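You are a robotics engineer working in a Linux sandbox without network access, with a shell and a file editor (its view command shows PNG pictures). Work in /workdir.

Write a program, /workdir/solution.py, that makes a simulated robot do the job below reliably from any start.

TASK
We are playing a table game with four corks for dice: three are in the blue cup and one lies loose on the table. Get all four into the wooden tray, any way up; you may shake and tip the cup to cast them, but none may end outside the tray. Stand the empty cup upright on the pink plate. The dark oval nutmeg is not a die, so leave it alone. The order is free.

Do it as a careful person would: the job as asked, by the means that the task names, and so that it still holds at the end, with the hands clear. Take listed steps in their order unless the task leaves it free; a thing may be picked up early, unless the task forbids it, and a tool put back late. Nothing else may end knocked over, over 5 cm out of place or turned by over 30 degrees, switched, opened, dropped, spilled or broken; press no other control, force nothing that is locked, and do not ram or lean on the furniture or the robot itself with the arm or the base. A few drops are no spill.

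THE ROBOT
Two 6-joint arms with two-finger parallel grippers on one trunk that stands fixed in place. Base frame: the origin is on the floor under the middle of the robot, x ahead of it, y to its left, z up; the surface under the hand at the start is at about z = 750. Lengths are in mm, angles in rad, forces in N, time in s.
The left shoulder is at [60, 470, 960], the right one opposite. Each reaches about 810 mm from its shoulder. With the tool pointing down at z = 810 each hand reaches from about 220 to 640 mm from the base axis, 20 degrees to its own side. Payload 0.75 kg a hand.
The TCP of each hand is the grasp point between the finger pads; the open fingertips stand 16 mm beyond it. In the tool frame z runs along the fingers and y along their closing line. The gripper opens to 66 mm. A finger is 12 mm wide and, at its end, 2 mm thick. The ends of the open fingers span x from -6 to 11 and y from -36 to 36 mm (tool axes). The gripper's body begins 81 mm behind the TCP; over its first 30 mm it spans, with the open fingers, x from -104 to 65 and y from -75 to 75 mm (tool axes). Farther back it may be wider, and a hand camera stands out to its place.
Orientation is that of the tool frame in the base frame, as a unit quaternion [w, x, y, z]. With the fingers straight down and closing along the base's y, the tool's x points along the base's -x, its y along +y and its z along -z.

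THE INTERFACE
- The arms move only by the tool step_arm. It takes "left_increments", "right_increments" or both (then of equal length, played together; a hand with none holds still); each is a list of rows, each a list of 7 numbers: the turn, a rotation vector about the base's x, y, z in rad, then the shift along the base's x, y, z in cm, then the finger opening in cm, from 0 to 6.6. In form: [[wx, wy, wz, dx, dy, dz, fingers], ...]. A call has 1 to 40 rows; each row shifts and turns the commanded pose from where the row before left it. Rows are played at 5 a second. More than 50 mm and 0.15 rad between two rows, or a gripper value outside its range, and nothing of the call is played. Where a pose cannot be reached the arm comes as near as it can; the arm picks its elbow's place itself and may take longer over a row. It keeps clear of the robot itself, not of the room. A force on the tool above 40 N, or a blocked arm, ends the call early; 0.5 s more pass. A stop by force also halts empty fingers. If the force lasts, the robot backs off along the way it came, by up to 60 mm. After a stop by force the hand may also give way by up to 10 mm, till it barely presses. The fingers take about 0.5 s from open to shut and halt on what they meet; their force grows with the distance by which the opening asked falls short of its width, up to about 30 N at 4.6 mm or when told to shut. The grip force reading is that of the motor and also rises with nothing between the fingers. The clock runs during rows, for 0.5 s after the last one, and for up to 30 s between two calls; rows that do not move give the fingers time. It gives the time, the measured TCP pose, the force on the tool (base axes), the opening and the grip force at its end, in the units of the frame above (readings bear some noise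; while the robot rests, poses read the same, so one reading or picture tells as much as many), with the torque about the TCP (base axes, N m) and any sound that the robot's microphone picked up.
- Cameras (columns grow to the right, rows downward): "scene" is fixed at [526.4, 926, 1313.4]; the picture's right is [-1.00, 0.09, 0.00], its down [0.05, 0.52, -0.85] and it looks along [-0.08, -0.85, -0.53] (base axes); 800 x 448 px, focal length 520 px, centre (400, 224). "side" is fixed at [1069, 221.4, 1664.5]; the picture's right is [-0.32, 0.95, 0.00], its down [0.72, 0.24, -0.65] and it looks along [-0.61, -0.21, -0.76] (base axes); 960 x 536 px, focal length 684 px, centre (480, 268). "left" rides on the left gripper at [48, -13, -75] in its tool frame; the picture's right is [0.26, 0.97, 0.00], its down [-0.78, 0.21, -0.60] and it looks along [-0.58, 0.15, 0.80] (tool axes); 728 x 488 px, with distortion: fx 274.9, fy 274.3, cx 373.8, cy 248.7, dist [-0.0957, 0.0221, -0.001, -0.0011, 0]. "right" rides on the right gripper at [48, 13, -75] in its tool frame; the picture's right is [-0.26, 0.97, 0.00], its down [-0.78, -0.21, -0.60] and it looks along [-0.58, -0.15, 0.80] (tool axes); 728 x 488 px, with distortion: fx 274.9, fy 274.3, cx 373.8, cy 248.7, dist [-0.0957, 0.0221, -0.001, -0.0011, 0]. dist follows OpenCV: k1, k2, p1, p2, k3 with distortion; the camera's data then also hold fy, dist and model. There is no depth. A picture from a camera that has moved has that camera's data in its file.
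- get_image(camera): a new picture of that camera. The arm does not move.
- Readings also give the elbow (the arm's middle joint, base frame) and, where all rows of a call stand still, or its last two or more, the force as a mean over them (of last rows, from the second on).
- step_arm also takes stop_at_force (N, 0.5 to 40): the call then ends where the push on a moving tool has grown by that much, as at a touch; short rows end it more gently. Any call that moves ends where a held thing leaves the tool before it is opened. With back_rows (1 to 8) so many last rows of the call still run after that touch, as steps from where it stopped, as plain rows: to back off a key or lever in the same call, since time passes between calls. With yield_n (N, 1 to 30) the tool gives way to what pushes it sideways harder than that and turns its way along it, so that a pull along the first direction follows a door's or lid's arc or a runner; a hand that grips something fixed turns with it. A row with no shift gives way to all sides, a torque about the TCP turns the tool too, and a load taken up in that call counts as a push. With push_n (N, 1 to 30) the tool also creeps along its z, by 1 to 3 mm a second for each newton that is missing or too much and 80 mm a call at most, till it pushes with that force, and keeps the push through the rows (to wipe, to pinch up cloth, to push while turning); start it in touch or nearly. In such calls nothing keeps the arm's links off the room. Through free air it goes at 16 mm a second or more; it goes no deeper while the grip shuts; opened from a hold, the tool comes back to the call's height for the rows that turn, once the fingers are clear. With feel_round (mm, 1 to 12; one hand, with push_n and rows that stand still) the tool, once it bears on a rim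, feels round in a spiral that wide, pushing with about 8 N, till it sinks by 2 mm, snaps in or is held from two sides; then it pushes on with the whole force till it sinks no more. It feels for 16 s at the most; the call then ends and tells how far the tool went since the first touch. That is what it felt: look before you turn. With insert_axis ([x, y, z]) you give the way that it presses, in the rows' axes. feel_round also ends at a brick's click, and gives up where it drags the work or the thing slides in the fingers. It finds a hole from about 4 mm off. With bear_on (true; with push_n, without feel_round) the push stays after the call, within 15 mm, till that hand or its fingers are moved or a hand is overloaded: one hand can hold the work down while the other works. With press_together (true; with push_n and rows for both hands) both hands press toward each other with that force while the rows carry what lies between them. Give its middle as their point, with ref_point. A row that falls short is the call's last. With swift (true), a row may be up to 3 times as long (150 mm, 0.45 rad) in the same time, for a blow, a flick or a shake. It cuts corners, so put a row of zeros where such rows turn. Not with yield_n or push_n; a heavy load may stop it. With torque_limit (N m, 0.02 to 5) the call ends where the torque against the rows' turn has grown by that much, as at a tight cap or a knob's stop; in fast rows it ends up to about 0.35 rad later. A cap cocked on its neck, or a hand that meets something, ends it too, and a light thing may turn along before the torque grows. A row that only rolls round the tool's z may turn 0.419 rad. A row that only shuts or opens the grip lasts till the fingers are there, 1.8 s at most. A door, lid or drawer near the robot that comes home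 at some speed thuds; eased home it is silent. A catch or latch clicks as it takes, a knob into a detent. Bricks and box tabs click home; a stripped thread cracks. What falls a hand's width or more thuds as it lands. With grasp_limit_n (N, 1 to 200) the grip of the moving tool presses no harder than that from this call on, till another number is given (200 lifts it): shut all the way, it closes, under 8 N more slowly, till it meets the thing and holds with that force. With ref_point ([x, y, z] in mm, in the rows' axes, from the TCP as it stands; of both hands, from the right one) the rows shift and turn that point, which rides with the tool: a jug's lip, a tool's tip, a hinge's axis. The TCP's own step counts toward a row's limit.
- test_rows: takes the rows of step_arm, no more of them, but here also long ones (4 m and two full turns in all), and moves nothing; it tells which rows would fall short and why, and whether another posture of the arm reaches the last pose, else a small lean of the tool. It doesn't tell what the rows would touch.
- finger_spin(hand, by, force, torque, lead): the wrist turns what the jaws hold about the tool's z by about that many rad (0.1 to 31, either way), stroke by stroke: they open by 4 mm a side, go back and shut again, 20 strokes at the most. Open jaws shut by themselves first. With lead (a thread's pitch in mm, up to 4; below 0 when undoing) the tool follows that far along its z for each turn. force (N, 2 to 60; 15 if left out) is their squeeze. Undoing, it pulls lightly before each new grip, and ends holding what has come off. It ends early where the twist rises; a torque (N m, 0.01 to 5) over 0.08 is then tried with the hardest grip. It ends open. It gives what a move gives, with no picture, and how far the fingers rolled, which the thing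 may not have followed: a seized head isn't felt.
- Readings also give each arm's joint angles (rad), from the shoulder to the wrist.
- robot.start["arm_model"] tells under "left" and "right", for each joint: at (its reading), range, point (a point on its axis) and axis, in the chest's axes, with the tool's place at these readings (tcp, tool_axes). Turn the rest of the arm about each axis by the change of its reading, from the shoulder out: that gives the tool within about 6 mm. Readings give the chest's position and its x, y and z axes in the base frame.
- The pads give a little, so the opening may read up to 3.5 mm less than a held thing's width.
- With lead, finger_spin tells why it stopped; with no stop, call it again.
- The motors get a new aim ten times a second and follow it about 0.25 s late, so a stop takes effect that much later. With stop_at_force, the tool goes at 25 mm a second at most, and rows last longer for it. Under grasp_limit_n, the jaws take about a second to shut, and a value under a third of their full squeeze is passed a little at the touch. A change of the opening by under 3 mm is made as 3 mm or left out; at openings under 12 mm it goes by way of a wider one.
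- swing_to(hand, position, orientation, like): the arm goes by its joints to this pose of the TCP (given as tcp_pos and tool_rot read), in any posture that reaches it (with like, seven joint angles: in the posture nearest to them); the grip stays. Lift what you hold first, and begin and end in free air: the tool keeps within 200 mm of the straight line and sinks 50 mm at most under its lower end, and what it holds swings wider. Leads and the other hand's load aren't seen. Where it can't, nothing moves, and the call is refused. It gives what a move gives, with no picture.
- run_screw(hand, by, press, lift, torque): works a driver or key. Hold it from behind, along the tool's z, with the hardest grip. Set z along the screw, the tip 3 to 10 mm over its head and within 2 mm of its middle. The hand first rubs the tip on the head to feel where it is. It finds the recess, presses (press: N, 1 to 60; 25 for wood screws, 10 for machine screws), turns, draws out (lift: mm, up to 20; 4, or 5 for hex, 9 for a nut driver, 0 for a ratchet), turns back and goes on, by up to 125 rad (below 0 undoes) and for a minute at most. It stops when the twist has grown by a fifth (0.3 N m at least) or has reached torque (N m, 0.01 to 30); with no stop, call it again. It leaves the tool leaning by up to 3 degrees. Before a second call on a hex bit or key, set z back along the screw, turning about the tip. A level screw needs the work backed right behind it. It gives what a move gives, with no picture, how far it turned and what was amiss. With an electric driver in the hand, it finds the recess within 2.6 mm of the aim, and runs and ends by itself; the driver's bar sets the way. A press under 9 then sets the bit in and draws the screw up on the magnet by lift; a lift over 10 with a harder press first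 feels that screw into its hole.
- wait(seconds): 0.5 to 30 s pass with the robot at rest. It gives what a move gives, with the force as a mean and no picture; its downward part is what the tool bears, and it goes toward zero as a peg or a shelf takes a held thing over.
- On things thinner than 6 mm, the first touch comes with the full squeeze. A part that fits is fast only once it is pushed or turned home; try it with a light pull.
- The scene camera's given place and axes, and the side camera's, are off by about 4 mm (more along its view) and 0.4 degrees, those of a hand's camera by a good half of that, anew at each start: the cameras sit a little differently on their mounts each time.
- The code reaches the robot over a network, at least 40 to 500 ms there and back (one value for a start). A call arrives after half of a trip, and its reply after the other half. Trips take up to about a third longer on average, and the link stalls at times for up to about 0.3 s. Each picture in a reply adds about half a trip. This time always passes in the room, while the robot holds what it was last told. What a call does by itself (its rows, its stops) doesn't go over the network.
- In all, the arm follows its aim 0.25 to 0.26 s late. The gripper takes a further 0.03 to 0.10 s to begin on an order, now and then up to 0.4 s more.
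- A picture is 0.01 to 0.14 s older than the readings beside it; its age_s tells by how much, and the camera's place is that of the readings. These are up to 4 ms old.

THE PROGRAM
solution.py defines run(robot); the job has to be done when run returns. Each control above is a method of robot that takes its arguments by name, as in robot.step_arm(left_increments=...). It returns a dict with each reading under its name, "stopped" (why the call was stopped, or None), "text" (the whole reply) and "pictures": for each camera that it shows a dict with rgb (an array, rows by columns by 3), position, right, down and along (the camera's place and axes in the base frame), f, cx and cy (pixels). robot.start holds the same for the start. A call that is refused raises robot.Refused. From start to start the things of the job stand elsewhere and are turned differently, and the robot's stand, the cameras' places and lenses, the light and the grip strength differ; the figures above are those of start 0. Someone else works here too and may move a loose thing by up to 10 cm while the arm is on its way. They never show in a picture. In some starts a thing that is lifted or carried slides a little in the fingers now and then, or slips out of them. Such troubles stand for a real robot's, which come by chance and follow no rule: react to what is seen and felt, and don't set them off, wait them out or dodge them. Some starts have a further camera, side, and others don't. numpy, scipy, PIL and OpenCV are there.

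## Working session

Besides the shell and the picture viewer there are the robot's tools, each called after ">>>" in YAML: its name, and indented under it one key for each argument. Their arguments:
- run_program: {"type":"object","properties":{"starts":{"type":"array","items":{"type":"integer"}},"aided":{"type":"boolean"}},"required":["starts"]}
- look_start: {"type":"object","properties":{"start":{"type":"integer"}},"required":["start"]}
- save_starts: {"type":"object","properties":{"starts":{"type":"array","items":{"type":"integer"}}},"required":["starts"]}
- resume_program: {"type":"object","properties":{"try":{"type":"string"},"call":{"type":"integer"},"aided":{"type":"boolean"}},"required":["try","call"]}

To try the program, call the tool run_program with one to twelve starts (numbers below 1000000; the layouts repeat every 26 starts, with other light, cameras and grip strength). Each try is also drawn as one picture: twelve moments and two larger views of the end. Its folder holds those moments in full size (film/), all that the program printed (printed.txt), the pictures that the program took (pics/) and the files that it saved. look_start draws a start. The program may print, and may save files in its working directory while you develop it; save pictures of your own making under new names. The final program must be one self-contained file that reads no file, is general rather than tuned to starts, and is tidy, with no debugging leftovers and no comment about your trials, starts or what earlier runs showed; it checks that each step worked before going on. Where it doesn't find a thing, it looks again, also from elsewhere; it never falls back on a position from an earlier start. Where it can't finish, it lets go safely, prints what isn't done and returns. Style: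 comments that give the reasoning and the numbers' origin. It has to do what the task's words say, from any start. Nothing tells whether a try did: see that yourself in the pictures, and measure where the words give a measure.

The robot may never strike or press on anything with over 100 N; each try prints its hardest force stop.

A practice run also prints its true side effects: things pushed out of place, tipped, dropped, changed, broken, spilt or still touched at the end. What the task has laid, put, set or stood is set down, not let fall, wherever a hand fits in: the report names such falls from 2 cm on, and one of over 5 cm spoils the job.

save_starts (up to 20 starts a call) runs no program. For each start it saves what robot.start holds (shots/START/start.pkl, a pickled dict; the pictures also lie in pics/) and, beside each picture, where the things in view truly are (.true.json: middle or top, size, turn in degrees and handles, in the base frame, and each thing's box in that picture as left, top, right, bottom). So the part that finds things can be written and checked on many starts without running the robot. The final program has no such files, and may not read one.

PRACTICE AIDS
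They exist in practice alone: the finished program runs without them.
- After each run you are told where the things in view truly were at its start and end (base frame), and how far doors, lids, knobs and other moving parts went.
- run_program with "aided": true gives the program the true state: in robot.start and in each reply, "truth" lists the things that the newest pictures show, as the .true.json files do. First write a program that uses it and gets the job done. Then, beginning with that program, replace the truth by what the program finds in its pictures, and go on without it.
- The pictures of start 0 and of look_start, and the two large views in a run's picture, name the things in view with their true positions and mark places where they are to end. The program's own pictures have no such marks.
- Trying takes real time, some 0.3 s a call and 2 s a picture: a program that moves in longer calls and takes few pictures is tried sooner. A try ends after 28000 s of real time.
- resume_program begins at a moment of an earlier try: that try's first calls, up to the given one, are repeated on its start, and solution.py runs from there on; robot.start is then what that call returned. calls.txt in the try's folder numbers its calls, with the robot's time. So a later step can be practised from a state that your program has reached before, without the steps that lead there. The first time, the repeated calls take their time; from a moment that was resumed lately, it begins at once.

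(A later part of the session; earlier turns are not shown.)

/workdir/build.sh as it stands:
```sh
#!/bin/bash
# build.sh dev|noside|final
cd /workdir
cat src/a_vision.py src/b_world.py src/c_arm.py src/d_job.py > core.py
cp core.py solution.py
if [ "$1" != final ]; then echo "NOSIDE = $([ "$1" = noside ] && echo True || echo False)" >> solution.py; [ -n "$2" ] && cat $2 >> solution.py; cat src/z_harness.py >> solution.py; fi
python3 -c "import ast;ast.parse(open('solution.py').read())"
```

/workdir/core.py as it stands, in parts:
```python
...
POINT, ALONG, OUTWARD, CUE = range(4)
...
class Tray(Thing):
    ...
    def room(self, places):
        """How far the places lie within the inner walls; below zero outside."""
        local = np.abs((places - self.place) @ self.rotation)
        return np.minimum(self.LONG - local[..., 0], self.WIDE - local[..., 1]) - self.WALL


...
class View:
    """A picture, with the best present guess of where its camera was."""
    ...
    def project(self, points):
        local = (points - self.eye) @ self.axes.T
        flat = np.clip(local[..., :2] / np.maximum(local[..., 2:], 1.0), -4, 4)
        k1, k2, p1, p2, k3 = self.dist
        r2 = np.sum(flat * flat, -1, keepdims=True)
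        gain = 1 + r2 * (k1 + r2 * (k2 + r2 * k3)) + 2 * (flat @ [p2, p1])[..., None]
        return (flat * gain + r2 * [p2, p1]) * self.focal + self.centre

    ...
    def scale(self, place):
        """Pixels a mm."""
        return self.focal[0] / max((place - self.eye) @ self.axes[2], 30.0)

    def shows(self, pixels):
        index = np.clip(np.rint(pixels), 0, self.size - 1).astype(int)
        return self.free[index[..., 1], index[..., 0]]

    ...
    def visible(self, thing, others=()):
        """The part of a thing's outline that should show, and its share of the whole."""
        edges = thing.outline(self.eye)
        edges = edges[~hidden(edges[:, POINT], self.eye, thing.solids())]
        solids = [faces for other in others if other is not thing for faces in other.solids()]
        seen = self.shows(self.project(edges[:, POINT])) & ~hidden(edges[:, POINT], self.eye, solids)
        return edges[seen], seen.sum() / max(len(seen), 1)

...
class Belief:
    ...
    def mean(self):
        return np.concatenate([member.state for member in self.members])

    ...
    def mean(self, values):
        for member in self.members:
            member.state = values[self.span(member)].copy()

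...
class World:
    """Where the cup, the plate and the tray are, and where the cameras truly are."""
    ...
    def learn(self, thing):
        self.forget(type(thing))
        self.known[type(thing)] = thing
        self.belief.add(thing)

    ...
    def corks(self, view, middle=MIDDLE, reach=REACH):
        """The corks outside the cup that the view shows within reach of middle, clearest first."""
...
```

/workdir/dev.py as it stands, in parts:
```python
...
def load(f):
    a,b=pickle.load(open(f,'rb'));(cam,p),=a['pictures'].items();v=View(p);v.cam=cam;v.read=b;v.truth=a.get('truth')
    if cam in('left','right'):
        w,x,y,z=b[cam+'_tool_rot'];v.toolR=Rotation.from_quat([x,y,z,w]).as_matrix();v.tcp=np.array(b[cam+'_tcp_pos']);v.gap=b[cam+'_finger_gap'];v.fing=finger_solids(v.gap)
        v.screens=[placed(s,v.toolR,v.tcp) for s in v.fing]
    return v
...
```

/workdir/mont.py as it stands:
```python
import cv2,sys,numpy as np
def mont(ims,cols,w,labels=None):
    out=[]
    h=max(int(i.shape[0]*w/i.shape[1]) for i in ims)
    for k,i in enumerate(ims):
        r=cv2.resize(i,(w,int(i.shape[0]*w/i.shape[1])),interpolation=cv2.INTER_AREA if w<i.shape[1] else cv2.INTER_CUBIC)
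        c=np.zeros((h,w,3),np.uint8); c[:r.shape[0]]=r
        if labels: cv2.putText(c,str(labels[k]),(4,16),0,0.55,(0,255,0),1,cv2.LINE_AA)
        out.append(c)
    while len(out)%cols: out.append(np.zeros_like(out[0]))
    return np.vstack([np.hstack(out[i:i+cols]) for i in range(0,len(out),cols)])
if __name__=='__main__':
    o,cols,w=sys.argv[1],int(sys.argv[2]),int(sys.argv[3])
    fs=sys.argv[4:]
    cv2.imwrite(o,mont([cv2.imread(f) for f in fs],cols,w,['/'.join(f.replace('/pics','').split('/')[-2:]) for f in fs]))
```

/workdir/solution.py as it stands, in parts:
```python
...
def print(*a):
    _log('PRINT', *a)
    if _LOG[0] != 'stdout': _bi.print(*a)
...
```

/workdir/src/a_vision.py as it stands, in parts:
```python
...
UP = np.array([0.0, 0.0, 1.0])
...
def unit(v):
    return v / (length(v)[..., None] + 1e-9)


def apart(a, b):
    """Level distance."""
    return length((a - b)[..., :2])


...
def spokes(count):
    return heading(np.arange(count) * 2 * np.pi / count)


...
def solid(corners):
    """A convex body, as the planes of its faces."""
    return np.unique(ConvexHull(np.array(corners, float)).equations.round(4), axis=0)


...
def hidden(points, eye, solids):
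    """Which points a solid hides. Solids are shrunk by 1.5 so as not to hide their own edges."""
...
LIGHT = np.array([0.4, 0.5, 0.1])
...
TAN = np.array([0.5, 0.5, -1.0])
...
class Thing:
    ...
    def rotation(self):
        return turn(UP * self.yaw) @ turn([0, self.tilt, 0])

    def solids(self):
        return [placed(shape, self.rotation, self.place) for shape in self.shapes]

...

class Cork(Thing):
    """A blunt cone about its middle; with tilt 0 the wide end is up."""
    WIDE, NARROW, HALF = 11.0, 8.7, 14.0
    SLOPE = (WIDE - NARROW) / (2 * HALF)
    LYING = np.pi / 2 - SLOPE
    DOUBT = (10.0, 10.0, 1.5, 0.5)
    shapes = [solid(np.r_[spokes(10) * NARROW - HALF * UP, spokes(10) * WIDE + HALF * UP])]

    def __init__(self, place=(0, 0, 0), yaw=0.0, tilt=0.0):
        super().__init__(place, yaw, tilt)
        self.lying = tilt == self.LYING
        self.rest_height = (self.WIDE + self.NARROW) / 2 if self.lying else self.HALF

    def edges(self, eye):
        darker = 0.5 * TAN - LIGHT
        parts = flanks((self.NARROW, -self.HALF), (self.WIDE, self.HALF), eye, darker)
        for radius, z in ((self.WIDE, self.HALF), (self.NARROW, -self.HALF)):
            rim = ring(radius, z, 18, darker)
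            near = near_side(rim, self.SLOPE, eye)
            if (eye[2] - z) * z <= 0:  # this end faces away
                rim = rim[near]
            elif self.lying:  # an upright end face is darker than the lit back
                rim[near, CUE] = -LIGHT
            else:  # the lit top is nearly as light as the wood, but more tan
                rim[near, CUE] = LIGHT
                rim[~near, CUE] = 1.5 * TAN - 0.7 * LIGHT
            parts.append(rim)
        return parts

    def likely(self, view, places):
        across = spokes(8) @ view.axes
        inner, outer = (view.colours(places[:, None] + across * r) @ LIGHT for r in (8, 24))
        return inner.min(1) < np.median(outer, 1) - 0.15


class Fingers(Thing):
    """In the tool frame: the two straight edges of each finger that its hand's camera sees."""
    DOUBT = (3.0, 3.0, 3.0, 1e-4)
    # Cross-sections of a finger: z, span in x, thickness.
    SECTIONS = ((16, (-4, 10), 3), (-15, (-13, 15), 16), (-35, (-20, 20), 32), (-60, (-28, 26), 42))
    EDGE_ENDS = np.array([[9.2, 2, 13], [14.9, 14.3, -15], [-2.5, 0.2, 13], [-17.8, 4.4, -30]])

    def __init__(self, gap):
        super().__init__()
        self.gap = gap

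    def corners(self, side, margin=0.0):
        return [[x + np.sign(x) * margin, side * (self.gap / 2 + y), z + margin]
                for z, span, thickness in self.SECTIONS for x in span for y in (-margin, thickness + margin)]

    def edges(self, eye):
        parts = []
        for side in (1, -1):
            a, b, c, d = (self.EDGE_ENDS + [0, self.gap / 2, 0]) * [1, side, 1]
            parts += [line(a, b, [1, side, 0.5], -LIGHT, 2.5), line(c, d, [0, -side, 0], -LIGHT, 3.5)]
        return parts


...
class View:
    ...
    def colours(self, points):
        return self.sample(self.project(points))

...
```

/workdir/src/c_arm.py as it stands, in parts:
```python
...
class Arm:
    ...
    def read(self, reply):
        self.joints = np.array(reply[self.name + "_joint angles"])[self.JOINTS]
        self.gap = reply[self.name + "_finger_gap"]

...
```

>>> run_program:
  starts: [1,2,5,6,8,10,12,13,14,15,16,17]
  aided: true

```text
start 1: the program ran to its end; ended at 160 s after 102 calls; force stops 0; side effects: none; picture: runs/012_start1/film.png
truly, at the start (base frame, mm): cork middle [345.0, -37.0, 764.0], turned -175.0 degrees; serving tray top [709.0, 175.0, 759.0], turned -128.0 degrees; cork middle [438.0, 0.0, 824.0], turned 45.0 degrees; cork middle [438.0, 0.0, 796.0], turned 45.0 degrees; cork middle [438.0, 0.0, 768.0], turned 45.0 degrees; teacup middle [429.0, 9.0, 783.0], turned 135.0 degrees; side plate middle [494.0, -161.0, 758.0], turned -47.0 degrees; nutmeg middle [427.0, -352.0, 758.0], turned 45.0 degrees; wooden tray middle [709.0, 175.0, 781.0], turned -128.0 degrees
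truly, at the end (base frame, mm): cork middle [559.0, 117.0, 773.0], turned 175.0 degrees; serving tray top [709.0, 175.0, 759.0], turned -128.0 degrees; cork middle [711.0, 187.0, 769.0], turned 15.0 degrees; cork middle [704.0, 160.0, 773.0], turned 111.0 degrees; cork middle [689.0, 138.0, 769.0], turned 129.0 degrees; teacup middle [489.0, -149.0, 790.0], turned 125.0 degrees; side plate middle [494.0, -161.0, 758.0], turned -47.0 degrees; nutmeg middle [427.0, -352.0, 758.0], turned 45.0 degrees
Not done: only 2 of the 4 corks are seen in the tray

start 2: the program ran to its end; ended at 192 s after 102 calls; force stops 0; side effects: none; picture: runs/012_start2/film.png
truly, at the start (base frame, mm): cork middle [334.0, -4.0, 764.0], turned -31.0 degrees; serving tray top [733.0, 235.0, 759.0], turned -137.0 degrees; cork middle [474.0, 35.0, 824.0], turned 45.0 degrees; cork middle [474.0, 35.0, 796.0], turned 45.0 degrees; teacup middle [464.0, 45.0, 783.0], turned 135.0 degrees; side plate middle [578.0, -98.0, 758.0], turned -137.0 degrees; nutmeg middle [462.0, -317.0, 758.0], turned 45.0 degrees
truly, at the end (base frame, mm): cork middle [583.0, 205.0, 773.0], turned 2.0 degrees; serving tray top [733.0, 235.0, 759.0], turned -137.0 degrees; cork middle [757.0, 254.0, 769.0], turned -171.0 degrees; cork middle [757.0, 206.0, 769.0], turned -36.0 degrees; cork middle [688.0, 241.0, 769.0], turned -25.0 degrees; teacup middle [571.0, -87.0, 790.0], turned 133.0 degrees; side plate middle [578.0, -98.0, 758.0], turned -137.0 degrees; nutmeg middle [462.0, -317.0, 758.0], turned 45.0 degrees
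Not done: only 3 of the 4 corks are seen in the tray

start 5: the program ran to its end; ended at 160 s after 104 calls; force stops 0; side effects: none; picture: runs/012_start5/film.png
truly, at the start (base frame, mm): cork middle [300.0, -85.0, 764.0], turned -150.0 degrees; serving tray top [701.0, 289.0, 759.0], turned -139.0 degrees; cork middle [403.0, 35.0, 824.0], turned 45.0 degrees; cork middle [403.0, 35.0, 796.0], turned 45.0 degrees; cork middle [403.0, 35.0, 768.0], turned 45.0 degrees; teacup middle [394.0, 45.0, 783.0], turned 135.0 degrees; side plate middle [455.0, -149.0, 758.0], turned -45.0 degrees; nutmeg middle [391.0, -317.0, 758.0], turned 45.0 degrees
truly, at the end (base frame, mm): cork middle [566.0, 246.0, 773.0], turned -108.0 degrees; serving tray top [701.0, 289.0, 759.0], turned -139.0 degrees; cork middle [704.0, 308.0, 769.0], turned 7.0 degrees; cork middle [707.0, 280.0, 773.0], turned 113.0 degrees; cork middle [692.0, 259.0, 769.0], turned 2.0 degrees; teacup middle [450.0, -137.0, 790.0], turned 123.0 degrees; side plate middle [455.0, -149.0, 758.0], turned -45.0 degrees; nutmeg middle [391.0, -317.0, 758.0], turned 45.0 degrees
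Not done: only 0 of the 4 corks are seen in the tray

start 6: the program ran to its end; ended at 152 s after 102 calls; force stops 0; side effects: none; picture: runs/012_start6/film.png
truly, at the start (base frame, mm): cork middle [312.0, -115.0, 764.0], turned 158.0 degrees; serving tray top [739.0, 248.0, 759.0], turned -130.0 degrees; cork middle [474.0, 35.0, 824.0], turned 45.0 degrees; cork middle [474.0, 35.0, 796.0], turned 45.0 degrees; cork middle [474.0, 35.0, 768.0], turned 45.0 degrees; teacup middle [464.0, 45.0, 783.0], turned 135.0 degrees; side plate middle [537.0, -85.0, 758.0], turned 45.0 degrees; nutmeg middle [462.0, -317.0, 758.0], turned 45.0 degrees; wooden tray middle [739.0, 248.0, 781.0], turned -130.0 degrees
truly, at the end (base frame, mm): cork middle [589.0, 189.0, 773.0], turned -164.0 degrees; serving tray top [739.0, 248.0, 759.0], turned -130.0 degrees; cork middle [724.0, 249.0, 769.0], turned 20.0 degrees; cork middle [725.0, 222.0, 773.0], turned 114.0 degrees; cork middle [712.0, 196.0, 769.0], turned 153.0 degrees; teacup middle [530.0, -73.0, 790.0], turned 131.0 degrees; side plate middle [537.0, -85.0, 758.0], turned 45.0 degrees; nutmeg middle [462.0, -317.0, 758.0], turned 45.0 degrees
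Not done: only 0 of the 4 corks are seen in the tray

start 8: the program ran to its end; ended at 146 s after 102 calls; force stops 0; side effects: none; picture: runs/012_start8/film.png
truly, at the start (base frame, mm): cork middle [288.0, -33.0, 764.0], turned 36.0 degrees; serving tray top [698.0, 193.0, 759.0], turned -147.0 degrees; cork middle [438.0, 0.0, 824.0], turned 45.0 degrees; cork middle [438.0, 0.0, 796.0], turned 45.0 degrees; cork middle [438.0, 0.0, 768.0], turned 45.0 degrees; teacup middle [429.0, 9.0, 783.0], turned 135.0 degrees; side plate middle [509.0, -175.0, 758.0], turned -44.0 degrees; nutmeg middle [427.0, -352.0, 758.0], turned 45.0 degrees; wooden tray middle [698.0, 193.0, 781.0], turned -147.0 degrees
truly, at the end (base frame, mm): cork middle [563.0, 164.0, 773.0], turned 70.0 degrees; serving tray top [698.0, 193.0, 759.0], turned -147.0 degrees; cork middle [699.0, 205.0, 769.0], turned 52.0 degrees; cork middle [697.0, 157.0, 773.0], turned 72.0 degrees; cork middle [673.0, 185.0, 773.0], turned -172.0 degrees; teacup middle [503.0, -165.0, 790.0], turned 125.0 degrees; side plate middle [509.0, -175.0, 758.0], turned -44.0 degrees; nutmeg middle [427.0, -352.0, 758.0], turned 45.0 degrees
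Not done: only 2 of the 4 corks are seen in the tray

start 10: the program ran to its end; ended at 222 s after 149 calls; force stops 0; side effects: none; picture: runs/012_start10/film.png
truly, at the start (base frame, mm): cork middle [307.0, -108.0, 764.0], turned 46.0 degrees; serving tray top [644.0, 257.0, 759.0], turned 44.0 degrees; cork middle [403.0, 35.0, 824.0], turned 45.0 degrees; cork middle [403.0, 35.0, 796.0], turned 45.0 degrees; cork middle [403.0, 35.0, 768.0], turned 45.0 degrees; teacup middle [394.0, 45.0, 783.0], turned 135.0 degrees; side plate middle [508.0, -117.0, 758.0], turned -137.0 degrees; nutmeg middle [391.0, -317.0, 758.0], turned 45.0 degrees
truly, at the end (base frame, mm): cork middle [509.0, 212.0, 773.0], turned 142.0 degrees; serving tray top [644.0, 257.0, 759.0], turned 44.0 degrees; cork middle [652.0, 255.0, 769.0], turned 2.0 degrees; cork middle [649.0, 228.0, 773.0], turned 158.0 degrees; cork middle [611.0, 227.0, 769.0], turned -42.0 degrees; teacup middle [498.0, -105.0, 790.0], turned 127.0 degrees; side plate middle [508.0, -117.0, 758.0], turned -137.0 degrees; nutmeg middle [391.0, -317.0, 758.0], turned 45.0 degrees
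Trying again: the cork is not where it was seen
Not done: only 0 of the 4 corks are seen in the tray

start 12: the program ran to its end; ended at 145 s after 102 calls; force stops 0; side effects: none; picture: runs/012_start12/film.png
truly, at the start (base frame, mm): cork middle [315.0, -115.0, 764.0], turned 12.0 degrees; serving tray top [658.0, 134.0, 759.0], turned 45.0 degrees; cork middle [403.0, -35.0, 824.0], turned 45.0 degrees; cork middle [403.0, -35.0, 796.0], turned 45.0 degrees; cork middle [403.0, -35.0, 768.0], turned 45.0 degrees; teacup middle [394.0, -26.0, 783.0], turned 135.0 degrees; side plate middle [467.0, -156.0, 758.0], turned 45.0 degrees; nutmeg middle [391.0, -388.0, 758.0], turned 45.0 degrees
truly, at the end (base frame, mm): cork middle [509.0, 90.0, 773.0], turned 21.0 degrees; serving tray top [658.0, 134.0, 759.0], turned 45.0 degrees; cork middle [670.0, 138.0, 769.0], turned 132.0 degrees; cork middle [631.0, 131.0, 769.0], turned 15.0 degrees; cork middle [653.0, 112.0, 773.0], turned 161.0 degrees; teacup middle [460.0, -144.0, 790.0], turned 123.0 degrees; side plate middle [467.0, -156.0, 758.0], turned 45.0 degrees; nutmeg middle [391.0, -388.0, 758.0], turned 45.0 degrees
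Not done: only 1 of the 4 corks are seen in the tray

start 13: the program ran to its end; ended at 179 s after 101 calls; force stops 0; side effects: none; picture: runs/012_start13/film.png
truly, at the start (base frame, mm): cork middle [284.0, -19.0, 764.0], turned 152.0 degrees; serving tray top [674.0, 252.0, 759.0], turned 42.0 degrees; cork middle [403.0, 35.0, 824.0], turned 45.0 degrees; cork middle [403.0, 35.0, 796.0], turned 45.0 degrees; cork middle [403.0, 35.0, 768.0], turned 45.0 degrees; teacup middle [394.0, 45.0, 783.0], turned 135.0 degrees; side plate middle [488.0, -110.0, 758.0], turned -124.0 degrees; nutmeg middle [391.0, -317.0, 758.0], turned 45.0 degrees
truly, at the end (base frame, mm): cork middle [524.0, 222.0, 773.0], turned -154.0 degrees; serving tray top [674.0, 252.0, 759.0], turned 42.0 degrees; cork middle [684.0, 264.0, 769.0], turned 7.0 degrees; cork middle [713.0, 240.0, 769.0], turned 122.0 degrees; cork middle [676.0, 239.0, 773.0], turned 173.0 degrees; teacup middle [480.0, -98.0, 790.0], turned 127.0 degrees; side plate middle [488.0, -110.0, 758.0], turned -124.0 degrees; nutmeg middle [391.0, -317.0, 758.0], turned 45.0 degrees
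Not done: only 2 of the 4 corks are seen in the tray

start 14: the program ran to its end; ended at 201 s after 115 calls; force stops 0; side effects: none; picture: runs/012_start14/film.png
truly, at the start (base frame, mm): cork middle [316.0, -111.0, 764.0], turned 133.0 degrees; serving tray top [687.0, 178.0, 759.0], turned 55.0 degrees; cork middle [403.0, -35.0, 824.0], turned 45.0 degrees; cork middle [403.0, -35.0, 796.0], turned 45.0 degrees; cork middle [403.0, -35.0, 768.0], turned 45.0 degrees; teacup middle [394.0, -26.0, 783.0], turned 135.0 degrees; side plate middle [467.0, -156.0, 758.0], turned 45.0 degrees; nutmeg middle [391.0, -388.0, 758.0], turned 45.0 degrees; wooden tray middle [687.0, 178.0, 781.0], turned 55.0 degrees
truly, at the end (base frame, mm): cork middle [534.0, 104.0, 773.0], turned 127.0 degrees; serving tray top [687.0, 178.0, 759.0], turned 55.0 degrees; cork middle [703.0, 180.0, 769.0], turned -6.0 degrees; cork middle [694.0, 156.0, 773.0], turned 138.0 degrees; cork middle [675.0, 137.0, 769.0], turned 106.0 degrees; teacup middle [463.0, -146.0, 790.0], turned 124.0 degrees; side plate middle [467.0, -156.0, 758.0], turned 45.0 degrees; nutmeg middle [391.0, -388.0, 758.0], turned 45.0 degrees
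Trying again: the cup is not where it was seen
Not done: only 1 of the 4 corks are seen in the tray

start 15: the program ran to its end; ended at 209 s after 149 calls; force stops 0; side effects: hatch cup tipped; picture: runs/012_start15/film.png
truly, at the start (base frame, mm): cork middle [312.0, 20.0, 764.0], turned -143.0 degrees; serving tray top [658.0, 205.0, 759.0], turned 45.0 degrees; cork middle [403.0, 35.0, 824.0], turned 45.0 degrees; cork middle [403.0, 35.0, 796.0], turned 45.0 degrees; cork middle [403.0, 35.0, 768.0], turned 45.0 degrees; teacup middle [394.0, 45.0, 783.0], turned 135.0 degrees; side plate middle [426.0, -168.0, 758.0], turned 65.0 degrees; nutmeg middle [391.0, -317.0, 758.0], turned 45.0 degrees; wooden tray middle [658.0, 205.0, 781.0], turned 45.0 degrees
truly, at the end (base frame, mm): cork middle [491.0, 173.0, 769.0], turned -131.0 degrees; serving tray top [658.0, 205.0, 759.0], turned 45.0 degrees; cork middle [451.0, 181.0, 769.0], turned -144.0 degrees; cork middle [296.0, 36.0, 772.0], turned 153.0 degrees; cork middle [322.0, 51.0, 764.0], turned -40.0 degrees; teacup middle [317.0, 57.0, 789.0], turned 117.0 degrees; side plate middle [426.0, -168.0, 758.0], turned 65.0 degrees; nutmeg middle [391.0, -317.0, 758.0], turned 45.0 degrees
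Trying again: stopped in row 10 (left hand): the held thing left the tool; the commanded pose is now the measured one
Not done: only 0 of the 4 corks are seen in the tray; the cup is not seen to be empty; the cup is not seen upright on the plate

start 16: the program ran to its end; ended at 169 s after 112 calls; force stops 0; side effects: none; picture: runs/012_start16/film.png
truly, at the start (base frame, mm): cork middle [291.0, -63.0, 764.0], turned 109.0 degrees; serving tray top [658.0, 205.0, 759.0], turned 45.0 degrees; cork middle [403.0, 35.0, 824.0], turned 45.0 degrees; cork middle [403.0, 35.0, 796.0], turned 45.0 degrees; cork middle [403.0, 35.0, 768.0], turned 45.0 degrees; teacup middle [394.0, 45.0, 783.0], turned 135.0 degrees; side plate middle [490.0, -93.0, 758.0], turned -46.0 degrees; nutmeg middle [391.0, -317.0, 758.0], turned 45.0 degrees; wooden tray middle [658.0, 205.0, 781.0], turned 45.0 degrees
truly, at the end (base frame, mm): cork middle [507.0, 160.0, 773.0], turned 141.0 degrees; serving tray top [658.0, 205.0, 759.0], turned 45.0 degrees; cork middle [660.0, 274.0, 769.0], turned -103.0 degrees; cork middle [609.0, 194.0, 769.0], turned -101.0 degrees; cork middle [701.0, 225.0, 769.0], turned -33.0 degrees; teacup middle [483.0, -82.0, 790.0], turned 128.0 degrees; side plate middle [490.0, -93.0, 758.0], turned -46.0 degrees; nutmeg middle [391.0, -317.0, 758.0], turned 45.0 degrees
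Not done: only 1 of the 4 corks are seen in the tray

start 17: the program ran to its end; ended at 147 s after 100 calls; force stops 0; side effects: none; picture: runs/012_start17/film.png
truly, at the start (base frame, mm): cork middle [368.0, -58.0, 764.0], turned 67.0 degrees; serving tray top [693.0, 170.0, 759.0], turned 45.0 degrees; cork middle [438.0, 0.0, 824.0], turned 45.0 degrees; cork middle [438.0, 0.0, 796.0], turned 45.0 degrees; cork middle [438.0, 0.0, 768.0], turned 45.0 degrees; teacup middle [429.0, 9.0, 783.0], turned 135.0 degrees; side plate middle [482.0, -178.0, 758.0], turned -51.0 degrees; nutmeg middle [427.0, -352.0, 758.0], turned 45.0 degrees
truly, at the end (base frame, mm): cork middle [542.0, 127.0, 773.0], turned 92.0 degrees; serving tray top [693.0, 170.0, 759.0], turned 45.0 degrees; cork middle [705.0, 180.0, 769.0], turned -1.0 degrees; cork middle [747.0, 136.0, 769.0], turned -21.0 degrees; cork middle [668.0, 144.0, 769.0], turned 37.0 degrees; teacup middle [476.0, -167.0, 790.0], turned 123.0 degrees; side plate middle [482.0, -178.0, 758.0], turned -51.0 degrees; nutmeg middle [427.0, -352.0, 758.0], turned 45.0 degrees
Not done: only 0 of the 4 corks are seen in the tray
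```

```bash
cd /workdir && sed -n '/> set_down/,$p' runs/011_start4/log.txt | grep -E "corks|empty|swing" | cut -c1-150 | head -18; grep -h "sag " runs/011_start*/log.txt | awk '{print $2,$4,$6,$8}' | tr '\n' ';'
```

```text
  68 swing l t104.0 [ 501  225 1007] q [28 15 82  3 62 -1] F [ 1 -2 -8] gap 40.4  
    corks 1.0s
  71 swing l t108.2 [380 -22 994] q [56 32 58  3 67 -1] F [-12  19  -6] gap 66.0  
    corks 0.9s
  73 swing l t111.6 [ 336  463 1074] q [  0 -15 104   3  92  -1] F [13 -2  5] gap 66.0  
  74 swing r t113.3 [ 415 -218  975] q [35 13 89  0 73  0] F [-13  -9  -3] gap 66.0  
    corks 0.8s
    empty True
  76 swing r t116.3 [ 328 -474 1075] q [  0 -15 104  -1  95   1] F [13  1  5] gap 66.0  
  77 swing l t118.5 [537 106 930] q [36 48 41  3 81 -1] F [-22  17  -3] gap 66.0  
    corks 0.9s
  79 swing l t121.0 [636 252 919] q [20 43 53  3 64 -1] F [ 29 -11   0] gap 66.0  
    corks 0.8s
  81 swing l t123.9 [327 129 950] q [51 11 98  3 62 -1] F [ 11 -13   1] gap 66.0  
    corks 1.2s
  83 swing l t127.3 [259 -54 960] q [68 35 58  3 75 -1] F [-8 23 -5] gap 66.0  
    corks 0.8s [532.8 107.7 773. ] 0 -0 s0.80;
  85 swing l t130.0 [492  58 971] q [43 36 57  3 65 -1] F [-14  12  -3] gap 66.0  
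0.2s 1.20 s0.63 -0.04;0.2s 1.20 s0.69 -0.04;0.2s 1.20 s0.61 -0.04;0.2s 1.20 s0.78 0.00;0.2s 1.20 s0.72 0.00;0.2s 1.20 s0.74 0.00;0.2s 1.20 s0.76 0.00;0.2s 1.20 s0.72 0.00;0.2s 1.20 s0.57 0.00;0.2s 1.20 s0.72 0.00;0.2s 1.20 s0.71 0.00;0.2s 1.20 s0.69 0.00;0.2s 1.32 s0.51 0.00;0.2s 1.32 s0.50 0.00;0.2s 1.32 s0.66 0.04;0.2s 1.32 s0.69 0.04;0.2s 1.20 s0.55 0.00;0.2s 1.20 s0.72 0.00;0.2s 1.20 s0.68 0.00;0.2s 1.20 s0.73 0.08;0.2s 1.20 s0.65 0.08;0.2s 1.20 s0.69 0.08;0.2s 1.20 s0.75 0.08;0.2s 1.20 s0.70 0.08;
```

```bash
cd /workdir && grep -B22 -A3 -m1 "held thing left" runs/012_start15/log.txt | cut -c1-170; echo; grep -B8 -m1 STUCK runs/012_start14/log.txt | cut -c1-190; echo;  grep -B9 -m1 STUCK runs/012_start10/log.txt | cut -c1-150
```

```text
    look12 left 0.2s Tray[660.  208.5 750. ]45 s0.90/0.52 Plate[ 428.3 -163.9  750.1]0 s0.97/0.50 Cup[406.2  38.1 750.1]135 s0.80/1.00 H
    corks 1.3s
    empty False
> pick_cup
  30 swing l t44.7 [314 152 923] q [ 59   2 147  25 -38 -13] F [ 6 -4  1] gap 65.8  
  31 step_ l t45.9 [315 153 888] q [ 59  12 147  22 -49  -8] F [ 2 -2  9] gap 43.9  
    look13 left 0.2s Tray[659.7 208.7 750.1]45 s0.91/0.63 Plate[ 428.4 -163.7  750.1]0 s0.72/0.77 Cup[405.5  38.1 750.2]135 s0.91/1.00 
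  33 step_ l t47.9 [348 123 848] q [ 57  25 138  18 -53  -6] F [-5  6  9] gap 43.9  
    look14 left 0.2s Tray[659.9 208.8 750.1]45 s0.79/0.57 Plate[ 428.6 -163.5  750.1]0 s0.84/0.75 Cup[405.   38.2 750.2]135 s0.78/1.00 
  35 step_ l t50.5 [376  92 812] q [ 55  35 128  17 -52  -6] F [-7  7  8] gap 43.9  
  36 step_ l t51.6 [377  92 812] q [ 55  35 128  17 -53  -5] F [-2  2  8] gap 43.9  
    settled [ 0.5 -0.5  1.8] at [362.7  80.  808.2] [1.2, 0.13, 0.0]
    look15 left 0.1s Tray[659.8 208.9 750.1]45 s0.80/0.16 Plate[ 428.6 -163.2  750.1]0 s0.78/0.75 Cup[404.4  38.8 750.3]135 s0.85/0.42 
  38 step_ l t53.0 [374  95 808] q [ 55  35 128  16 -52  -5] F [ 2 -2  2] gap 43.9  
    settled [-0.3  0.4 -1. ] at [362.1  80.7 808.3] [1.2, 0.13, 0.0]
  39 step_ l t54.2 [374  96 807] q [ 55  35 128  16 -52  -5] F [ 0 -4  1] gap 13.9  
  40 step_ l t55.4 [374  96 807] q [ 55  35 128  16 -52  -5] F [ 1 -3  1] gap 5.4  
> lift_cup
  41 step_ l t57.1 [372  97 826] q [ 55  31 130  17 -49  -6] F [  6  -7 -17] gap 5.4  
      TRUE cork 402 37 787 0 45; cork 402 37 815 0 45; cork 402 37 843 0 45; teac 393 46 803 0 135;
    sag 0.2s upright 1.20 best s0.79 rest -0.04 tw 0.00
    look16 left 0.1s Tray[660.  209.1 750. ]45 s0.82/0.42 Plate[ 428.7 -163.2  750.1]0 s0.83/0.79 
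  43 step_ l t61.0 [374  92 925] q [ 51  13 130   3 -32  -1] F [1 0 3] gap 0.0 stopped in row 10 (left hand): the held thing left the tool; the commanded pose is now the 
      TRUE cork 328 -5 773 64 -67; cork 339 24 766 89 156; cork 468 -78 764 180 8; teac 321 25 781 61 170;
< STUCK lift_cup stopped in row 10 (left hand): the held thing left the tool; the commanded pose is now the measured one
PRINT Trying again: stopped in row 10 (left hand): the held thing left the tool; the commanded pose is now the measured one

    corks 1.1s
    empty False
> pick_cup
  31 swing l t52.2 [297  59 912] q [ 68  13 132  35 -35 -20] F [ 6 -8 -2] gap 66.0  
  32 step_ l t53.7 [297  59 878] q [ 68  20 133  29 -43 -12] F [ 2 -3  7] gap 43.9  
    look13 left 0.2s Tray[692.  174.  750.9]55 s0.92/0.62 Plate[ 470.  -157.8  750.7]360 s0.79/0.44 Cup[407.4 -39.2 750.3]135 s0.90/1.00 
  34 step_ l t56.1 [326  28 836] q [ 65  32 123  24 -43  -9] F [-5  8  8] gap 43.9  
    look14 left 0.3s Tray[692.2 173.8 750.8]55 s0.86/0.56 Plate[ 470.1 -157.9  750.6]360 s0.61/0.58 Cup[460.4 -67.2 750.8]135 s0.65/1.00 
< STUCK pick_cup the cup is not where it was seen

> pick_cork
  72 swing l t112.8 [285 -61 894] q [67 34 76  2 48 -1] F [ 10 -24  -1] gap 65.6  
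  73 step_ l t114.0 [288 -62 875] q [66 34 80  3 40 -1] F [ 2 -5  6] gap 43.5  
    look31 left 0.1s Tray[640.2 256.7 750.5]44 s0.95/0.05 Plate[ 504.1 -116.6  751.2]0 s0.89/0.44 Cup[ 502.5 -116.3  757. ]127 s0.85/0.10 
    corks 0.1s [ 303.2 -107.6  764.1] 0 0 s0.97;
  75 step_ l t116.0 [300 -89 806] q [66 46 72  2 37 -1] F [-9 20  4] gap 43.5  
      TRUE cork 237 -125 764 0 47;
    look32 left 0.1s Tray?[640.2 256.7 750.5]44 s0.00/0.00 Plate[ 504.1 -116.6  751.1]0 s0.96/0.31 Cup?[ 502.5 -116.3  757. ]127 s0.00/0.00 
    corks 0.0s
< STUCK pick_cork the cork is not where it was seen
```

View /workdir/runs/012_start15/film.png

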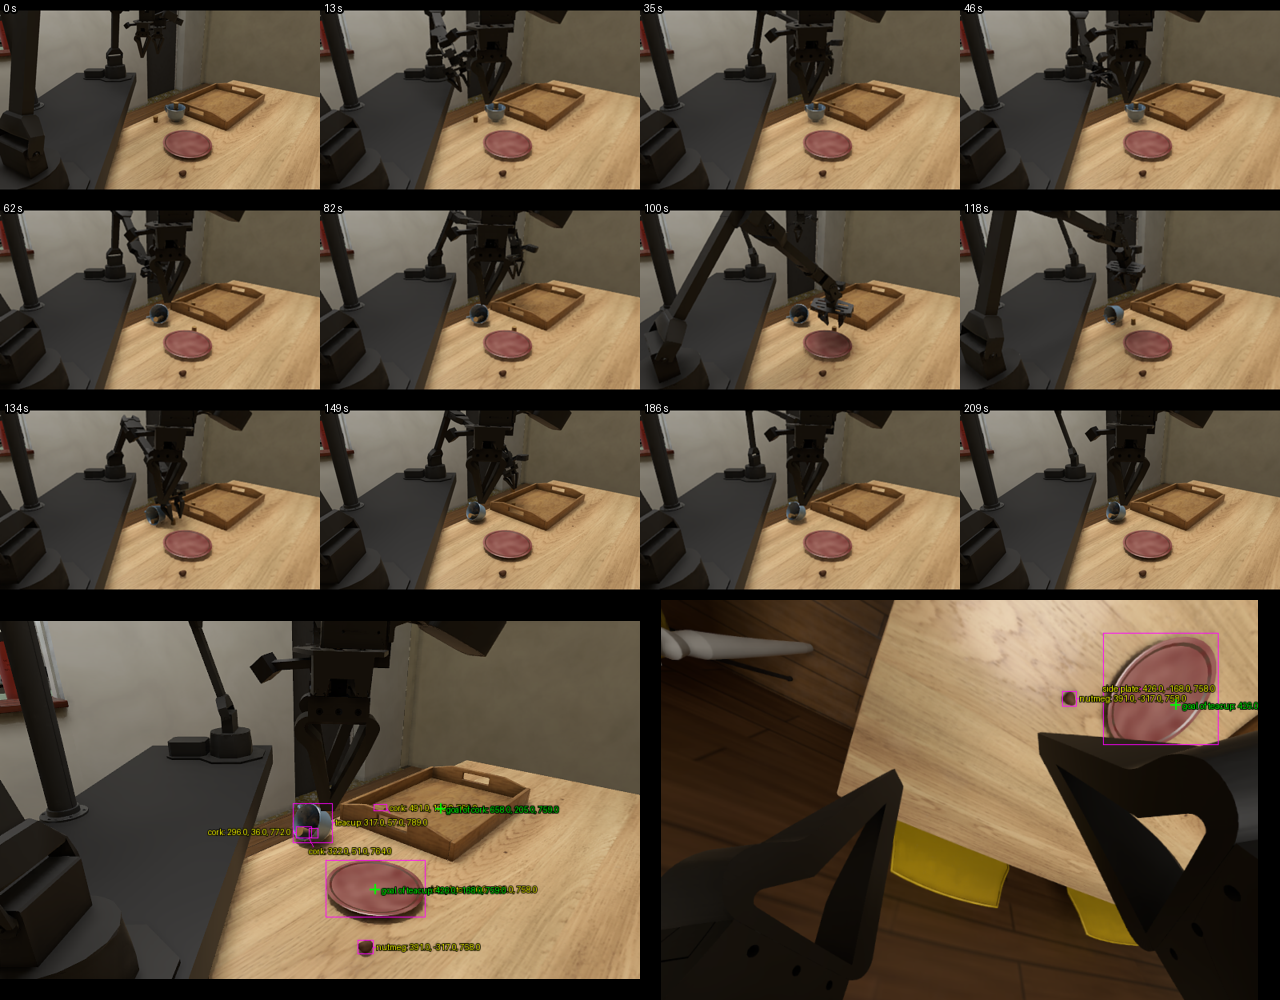

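```bash
cd /workdir && grep -n "" runs/012_start15/calls.txt | sed -n '40,45p' | cut -c1-200; python3 - <<'E'
import pickle,numpy as np
st,calls,geo=pickle.load(open('/workdir/runs/012_start15/rec.pkl','rb'))
rows=calls[42][1]['left_increments']; print(len(rows), [round(c[2]['left_finger_force'],1) for c in calls[39:41]], calls[42][2]['text'][-300:] if 0 else '')
print([l for l in calls[42][2]['text'].split('\n') if 'heard' in l])
open('/workdir/solution.py','w').write(f'''ROWS={rows!r}
def run(robot):
    for r in ROWS:
        o=robot.step_arm(left_increments=[r])
        print(round(o['left_tcp_pos'][2]),o['left_finger_gap'],o['left_finger_force'],[(t['centre'],t['tilt']) for t in o['truth'] if t['name']=='teacup'],bool(o['stopped']))
''')
E
```

```text
40:40 55.4 s step_arm
41:41 57.1 s step_arm
42:42 57.2 s get_image
43:43 61.0 s step_arm
44:44 62.2 s step_arm
45:45 63.1 s swing_to
10 [33.1, 33.5] 
['heard: thud, thud, thud']
```

>>> resume_program:
  try: "012_start15"
  call: 42
  aided: true

```text
start 15: the program ran to its end; ended at 66 s after 10 calls; force stops 0; side effects: hatch cup tipped; hatch cup was dropped, not set down; picture: runs/013_start15/film.png
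truly, at the start (base frame, mm): cork middle [312.0, 20.0, 764.0], turned -143.0 degrees; serving tray top [658.0, 205.0, 759.0], turned 45.0 degrees; cork middle [403.0, 35.0, 824.0], turned 45.0 degrees; cork middle [403.0, 35.0, 796.0], turned 45.0 degrees; cork middle [403.0, 35.0, 768.0], turned 45.0 degrees; teacup middle [394.0, 45.0, 783.0], turned 135.0 degrees; side plate middle [426.0, -168.0, 758.0], turned 65.0 degrees; nutmeg middle [391.0, -317.0, 758.0], turned 45.0 degrees; wooden tray middle [658.0, 205.0, 781.0], turned 45.0 degrees
truly, at the end (base frame, mm): cork middle [507.0, 160.0, 773.0], turned -151.0 degrees; serving tray top [658.0, 205.0, 759.0], turned 45.0 degrees; cork middle [530.0, -91.0, 760.0], turned 34.0 degrees; cork middle [407.0, 25.0, 771.0], turned 75.0 degrees; cork middle [403.0, 46.0, 765.0], turned 76.0 degrees; teacup middle [404.0, 52.0, 796.0], turned 100.0 degrees; side plate middle [426.0, -168.0, 758.0], turned 65.0 degrees; nutmeg middle [391.0, -317.0, 758.0], turned 45.0 degrees; wooden tray middle [658.0, 205.0, 781.0], turned 45.0 degrees
832 5.4 33.0 [([392.0, 48.0, 808.0], 1)] False
845 5.4 32.5 [([392.0, 46.0, 820.0], 0)] False
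856 5.4 32.9 [([391.0, 46.0, 832.0], 0)] False
866 5.4 32.7 [([391.0, 46.0, 842.0], 0)] False
878 5.4 32.5 [([390.0, 44.0, 854.0], 0)] False
889 5.4 32.9 [([390.0, 44.0, 865.0], 0)] False
901 5.4 33.2 [([390.0, 41.0, 877.0], 0)] False
912 5.4 33.1 [([391.0, 41.0, 888.0], 0)] False
927 0.0 25.2 [([384.0, 49.0, 808.0], 39)] False
928 0.0 25.9 [([401.0, 50.0, 796.0], 58)] True
```

```bash
cd /workdir && ./build.sh noside && cat > ds.py <<'E'
from core import *
import core,pickle,glob,sys
from mont import mont
np.set_printoptions(precision=1,suppress=True,linewidth=170)
def views(run,full=True):
    st,calls,geo=pickle.load(open(run+'/rec.pkl','rb'))
    for i,g in enumerate(geo):
        if full and g['corks'] is None: continue
        o=calls[g['call']][2]; pic=o['pictures'][g['cam']]
        v=View(pic); v.eye,v.axes=g['eye'],g['axes']; v.free=np.unpackbits(g['free'])[:v.free.size].reshape(v.free.shape).astype(bool)
        v.seen={getattr(core,k) for k in g['seen']}; v.rgb=pic['rgb']; v.idx=i; v.args=g['corks']; v.cam=g['cam']
        w=World([])
        for n,s,t in g['things']:
            x=getattr(core,n)(s[:3],*s[3:]); w.learn(x)
        T=o.get('truth') or []
        off=np.zeros(3)
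        for t in (st.get('truth') or []):
            if t['name']=='serving tray' and w.tray: off=(w.tray.place-t['top'])*[1,1,0]
        v.truth=[(t['name'],np.array(t['centre'])+off,t['tilt'],t['yaw']) for t in T if 'centre' in t]
        yield w,v
def crop(v,p,things=(),half=45,size=190):
    c=v.project(p); r=half*v.scale(p); k=size/(2*r)
    M=np.array([[k,0,size/2-k*c[0]],[0,k,size/2-k*c[1]]])
    im=cv2.warpAffine(cv2.cvtColor(v.rgb,cv2.COLOR_RGB2BGR),M,(size,size),flags=cv2.INTER_CUBIC)
    for t in things:
        for q in v.project(v.visible(t)[0][:,POINT]): cv2.circle(im,tuple(np.rint(M@[*q,1]).astype(int)),1,(0,255,0),-1)
    return im
if __name__=='__main__':
    ims=[];lab=[]
    for run in sorted(glob.glob('runs/012_*'))[:8]:
        n=0
        for w,v in views(run):
            ck=[t for t in v.truth if t[0]=='cork' and w.tray.room(t[1])>90 and v.shows(v.project(t[1]))]
            if len(ck)>=3 and n<3:
                n+=1; World.is_cork=lambda *a:True
                p=np.mean([t[1] for t in ck],0); cs=w.corks(v,p,60)[:3]
                ims.append(crop(v,p,cs if n==3 else [],50)); lab.append(' '.join('%d'%(c.support*100) for c in cs))
    cv2.imwrite('v/m.jpg',mont(ims,6,190,lab))
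E
OMP_NUM_THREADS=1 python3 ds.py
```

```text
(no output)
```

View /workdir/v/m.jpg

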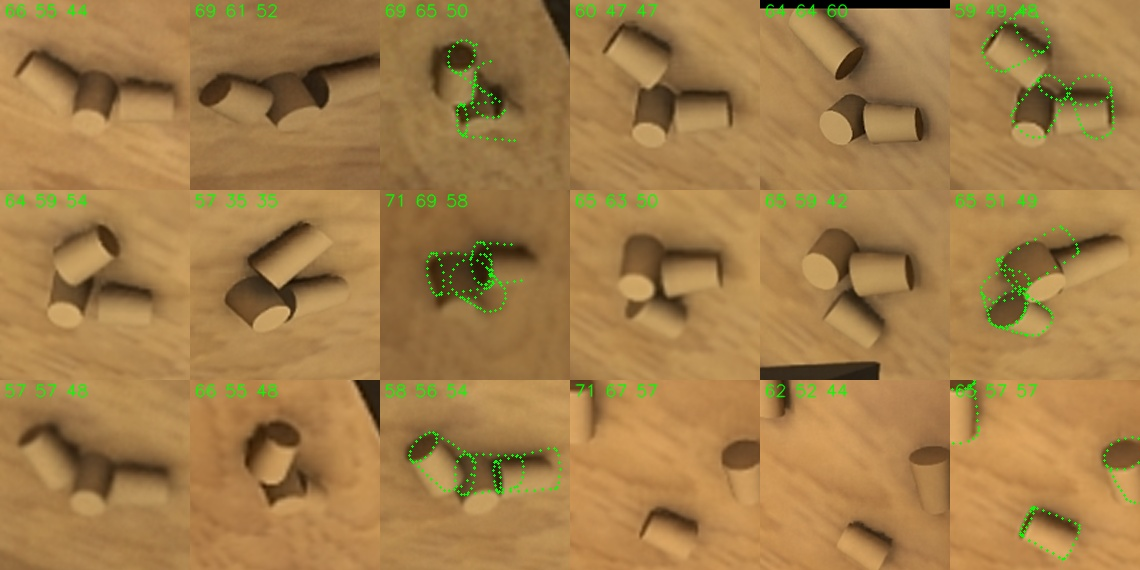

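```bash
cd /workdir && cat > t5.py <<'E'
from ds import *
R={'table':[], 'tray':[], 'nut':[]}
for run in sorted(glob.glob('runs/01[12]_*')):
    for w,v in views(run):
        for n,p,tilt,yaw in v.truth:
            if n not in('cork','nutmeg') or p[2]>775 or v.scale(p)<0.9: continue
            if not v.shows(v.project(p+30*spokes(8)@v.axes)).all(): continue
            e=unit(v.eye-p)
            if not 0.55<e[2]<0.9: continue
            if any(o[0]=='cork' and 1<apart(o[1],p)<50 for o in v.truth): continue
            if hidden(p[None]-8*UP,v.eye,[s for t in w.things for s in t.solids()])[0]: continue
            back=np.median(v.colours((p+30*spokes(16)@v.axes)[None])[0],0)
            h=unit(e*[1,1,0])
            if n=='nutmeg':
                R['nut'].append(np.r_[v.colours(np.array([[p+8*UP,p+8*h]]))[0].ravel()-np.r_[back,back],back]); continue
            if tilt not in(0,180): continue
            top=np.median(v.colours((p+14*UP+3*spokes(6))[None])[0],0)
            side=np.median(v.colours((p+10*h+np.outer([-5,-2,0,2,5],UP))[None])[0],0)
            R['tray' if w.tray.room(p)>0 else 'table'].append(np.r_[top-back,side-top,back])
np.set_printoptions(precision=2)
RG=np.array([1,-1,0])
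for k,a in R.items():
    a=np.array(a); print(k,len(a))
    for nm,b in(('top-back',a[:,:3]),('side-top',a[:,3:6]),('back',a[:,6:])):
        print('  ',nm,np.median(b,0),*[f'{n} {np.percentile(b@c,[5,25,50,75,95])}' for n,c in(('L',LIGHT),('TAN',TAN),('RG',RG))])
E
OMP_NUM_THREADS=1 python3 t5.py
```

```text
table 26
   top-back [-0.13 -0.17 -0.29] L [-0.22 -0.19 -0.17 -0.14 -0.07] TAN [0.12 0.13 0.14 0.15 0.17] RG [0.02 0.03 0.03 0.04 0.05]
   side-top [-0.64 -0.72 -0.79] L [-0.77 -0.72 -0.69 -0.67 -0.58] TAN [0.02 0.07 0.09 0.11 0.14] RG [0.06 0.07 0.09 0.1  0.11]
   back [5.4  5.23 4.96] L [5.16 5.2  5.27 5.33 5.37] TAN [0.32 0.35 0.37 0.39 0.43] RG [0.13 0.15 0.17 0.18 0.22]
tray 49
   top-back [0.17 0.22 0.2 ] L [0.09 0.14 0.2  0.21 0.22] TAN [-0.04 -0.03 -0.01  0.    0.03] RG [-0.06 -0.05 -0.04 -0.04 -0.03]
   side-top [-0.81 -0.91 -0.96] L [-0.93 -0.91 -0.87 -0.84 -0.8 ] TAN [0.07 0.08 0.09 0.11 0.13] RG [0.1  0.1  0.11 0.12 0.13]
   back [5.22 4.97 4.58] L [4.95 4.99 5.02 5.08 5.13] TAN [0.47 0.49 0.52 0.55 0.59] RG [0.21 0.23 0.24 0.25 0.29]
nut 5
   top-back [-0.51 -0.62 -0.58] L [-0.66 -0.64 -0.57 -0.57 -0.56] TAN [0.01 0.02 0.02 0.03 0.07] RG [0.09 0.11 0.12 0.12 0.14]
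   side-top [-0.84 -0.96 -0.92] L [-1.03 -0.95 -0.91 -0.86 -0.82] TAN [0.02 0.02 0.03 0.08 0.11] RG [0.12 0.12 0.12 0.13 0.13]
   back [5.15 4.99 4.72] L [4.99 5.02 5.03 5.09 5.12] TAN [0.35 0.36 0.37 0.37 0.38] RG [0.14 0.15 0.17 0.17 0.17]
```

```bash
cd /workdir && python3 - <<'E'
from ds import *
D=[]
for run in sorted(glob.glob('runs/012_*')):
    for w,v in list(views(run))[:4]:
        if w.plate and Plate in v.seen and v.visible(w.plate)[1]>0.7:
            a=w.plate.place+spokes(24)*45+7*UP; b=w.plate.place+spokes(24)*115
            a=a[v.shows(v.project(a))]; b=b[v.shows(v.project(b))]
            D.append(np.median(v.colours(a[None])[0],0)-np.median(v.colours(b[None])[0],0))
np.set_printoptions(precision=2); print(len(D),np.median(D,0),np.std(D,0), np.array([-.13,-.17,-.29])-np.median(D,0))
E
```

```text
11 [-0.23 -0.43 -0.24] [0.18 0.14 0.14] [ 0.1   0.26 -0.05]
```

```bash
cd /workdir && python3 - <<'E'
p='src/a_vision.py'; s=open(p).read()
a=s.index('class Cork(Thing)'); b=s.index('class Fingers')
s=s[:a]+'''class Cork(Thing):
    """A blunt cone about its middle; with tilt 0 the wide end is up.

    Its outline is faint against wood, so it is found by its shading instead.
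    """
    WIDE, NARROW, HALF = 11.0, 8.7, 14.0
    LYING = np.pi / 2 - (WIDE - NARROW) / (2 * HALF)
    shapes = [solid(np.r_[spokes(10) * NARROW - HALF * UP, spokes(10) * WIDE + HALF * UP])]
    # Measured steps in log RGB to a face that looks up: from the table, the tray's floor, the plate.
    TONES = np.array([[-0.13, -0.17, -0.29], [0.17, 0.22, 0.20], [0.14, 0.38, 0.06]])
    SIDE = np.array([0.48, 0.44, 0.42])  # an upright face has this share of that face's RGB

    @property
    def lying(self):
        return abs(self.tilt - self.LYING) < 0.5

    @property
    def rest_height(self):
        return (self.WIDE + self.NARROW) / 2 if self.lying else self.HALF

    def skin(self, eye, rings):
        """Points of the surface that face the eye, from the middle; their share of its picture; their shade."""
        out, steps = spokes(3 * rings), (np.arange(rings) + 0.5) / rings
        parts = [(out * (self.NARROW + (self.WIDE - self.NARROW) * step) + (2 * step - 1) * self.HALF * UP, out,
                  2 * self.HALF * (self.WIDE + self.NARROW) / rings) for step in steps]
        parts += [(out * radius * share + self.HALF * end, end + 0 * out, radius ** 2 / 2)
                  for radius, end in ((self.WIDE, UP), (self.NARROW, -UP)) for share in (0.4, 0.8)]
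        points, normals = (np.concatenate([part[k] for part in parts]) @ self.rotation.T for k in (0, 1))
        facing = normals @ unit(eye - self.place)
        keep = facing > 0.3
        weights = (np.repeat([part[2] for part in parts], len(out)) * facing)[keep]
        shade = np.log(self.SIDE + (1 - self.SIDE) * np.maximum(normals[keep, 2:], 0))
        return points[keep], weights / weights.sum(), shade


'''+s[b:]
open(p,'w').write(s)
E
./build.sh noside
cat > t6.py <<'E'
from ds import *
D=[]
for run in sorted(glob.glob('runs/012_*')):
    for w,v in list(views(run)):
        if w.plate and Plate in v.seen and v.visible(w.plate)[1]>0.7 and unit(v.eye-w.plate.place)[2]>0.6:
            a=w.plate.place+spokes(24)*55+7*UP; b=w.plate.place+spokes(24)*115
            a=a[v.shows(v.project(a))&~hidden(a,v.eye,w.cup.solids())]; b=b[v.shows(v.project(b))]
            D.append(np.percentile(v.colours(a[None])[0],60,0)-np.percentile(v.colours(b[None])[0],60,0))
np.set_printoptions(precision=2); print(len(D),np.median(D,0),np.std(D,0), np.array([-.13,-.17,-.29])-np.median(D,0))
E
OMP_NUM_THREADS=1 python3 t6.py
```

```text
Traceback (most recent call last):
  File "/workdir/t6.py", line 7, in <module>
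    a=a[v.shows(v.project(a))&~hidden(a,v.eye,w.cup.solids())]; b=b[v.shows(v.project(b))]
                                              ^^^^^^^^^^^^
AttributeError: 'NoneType' object has no attribute 'solids'
```

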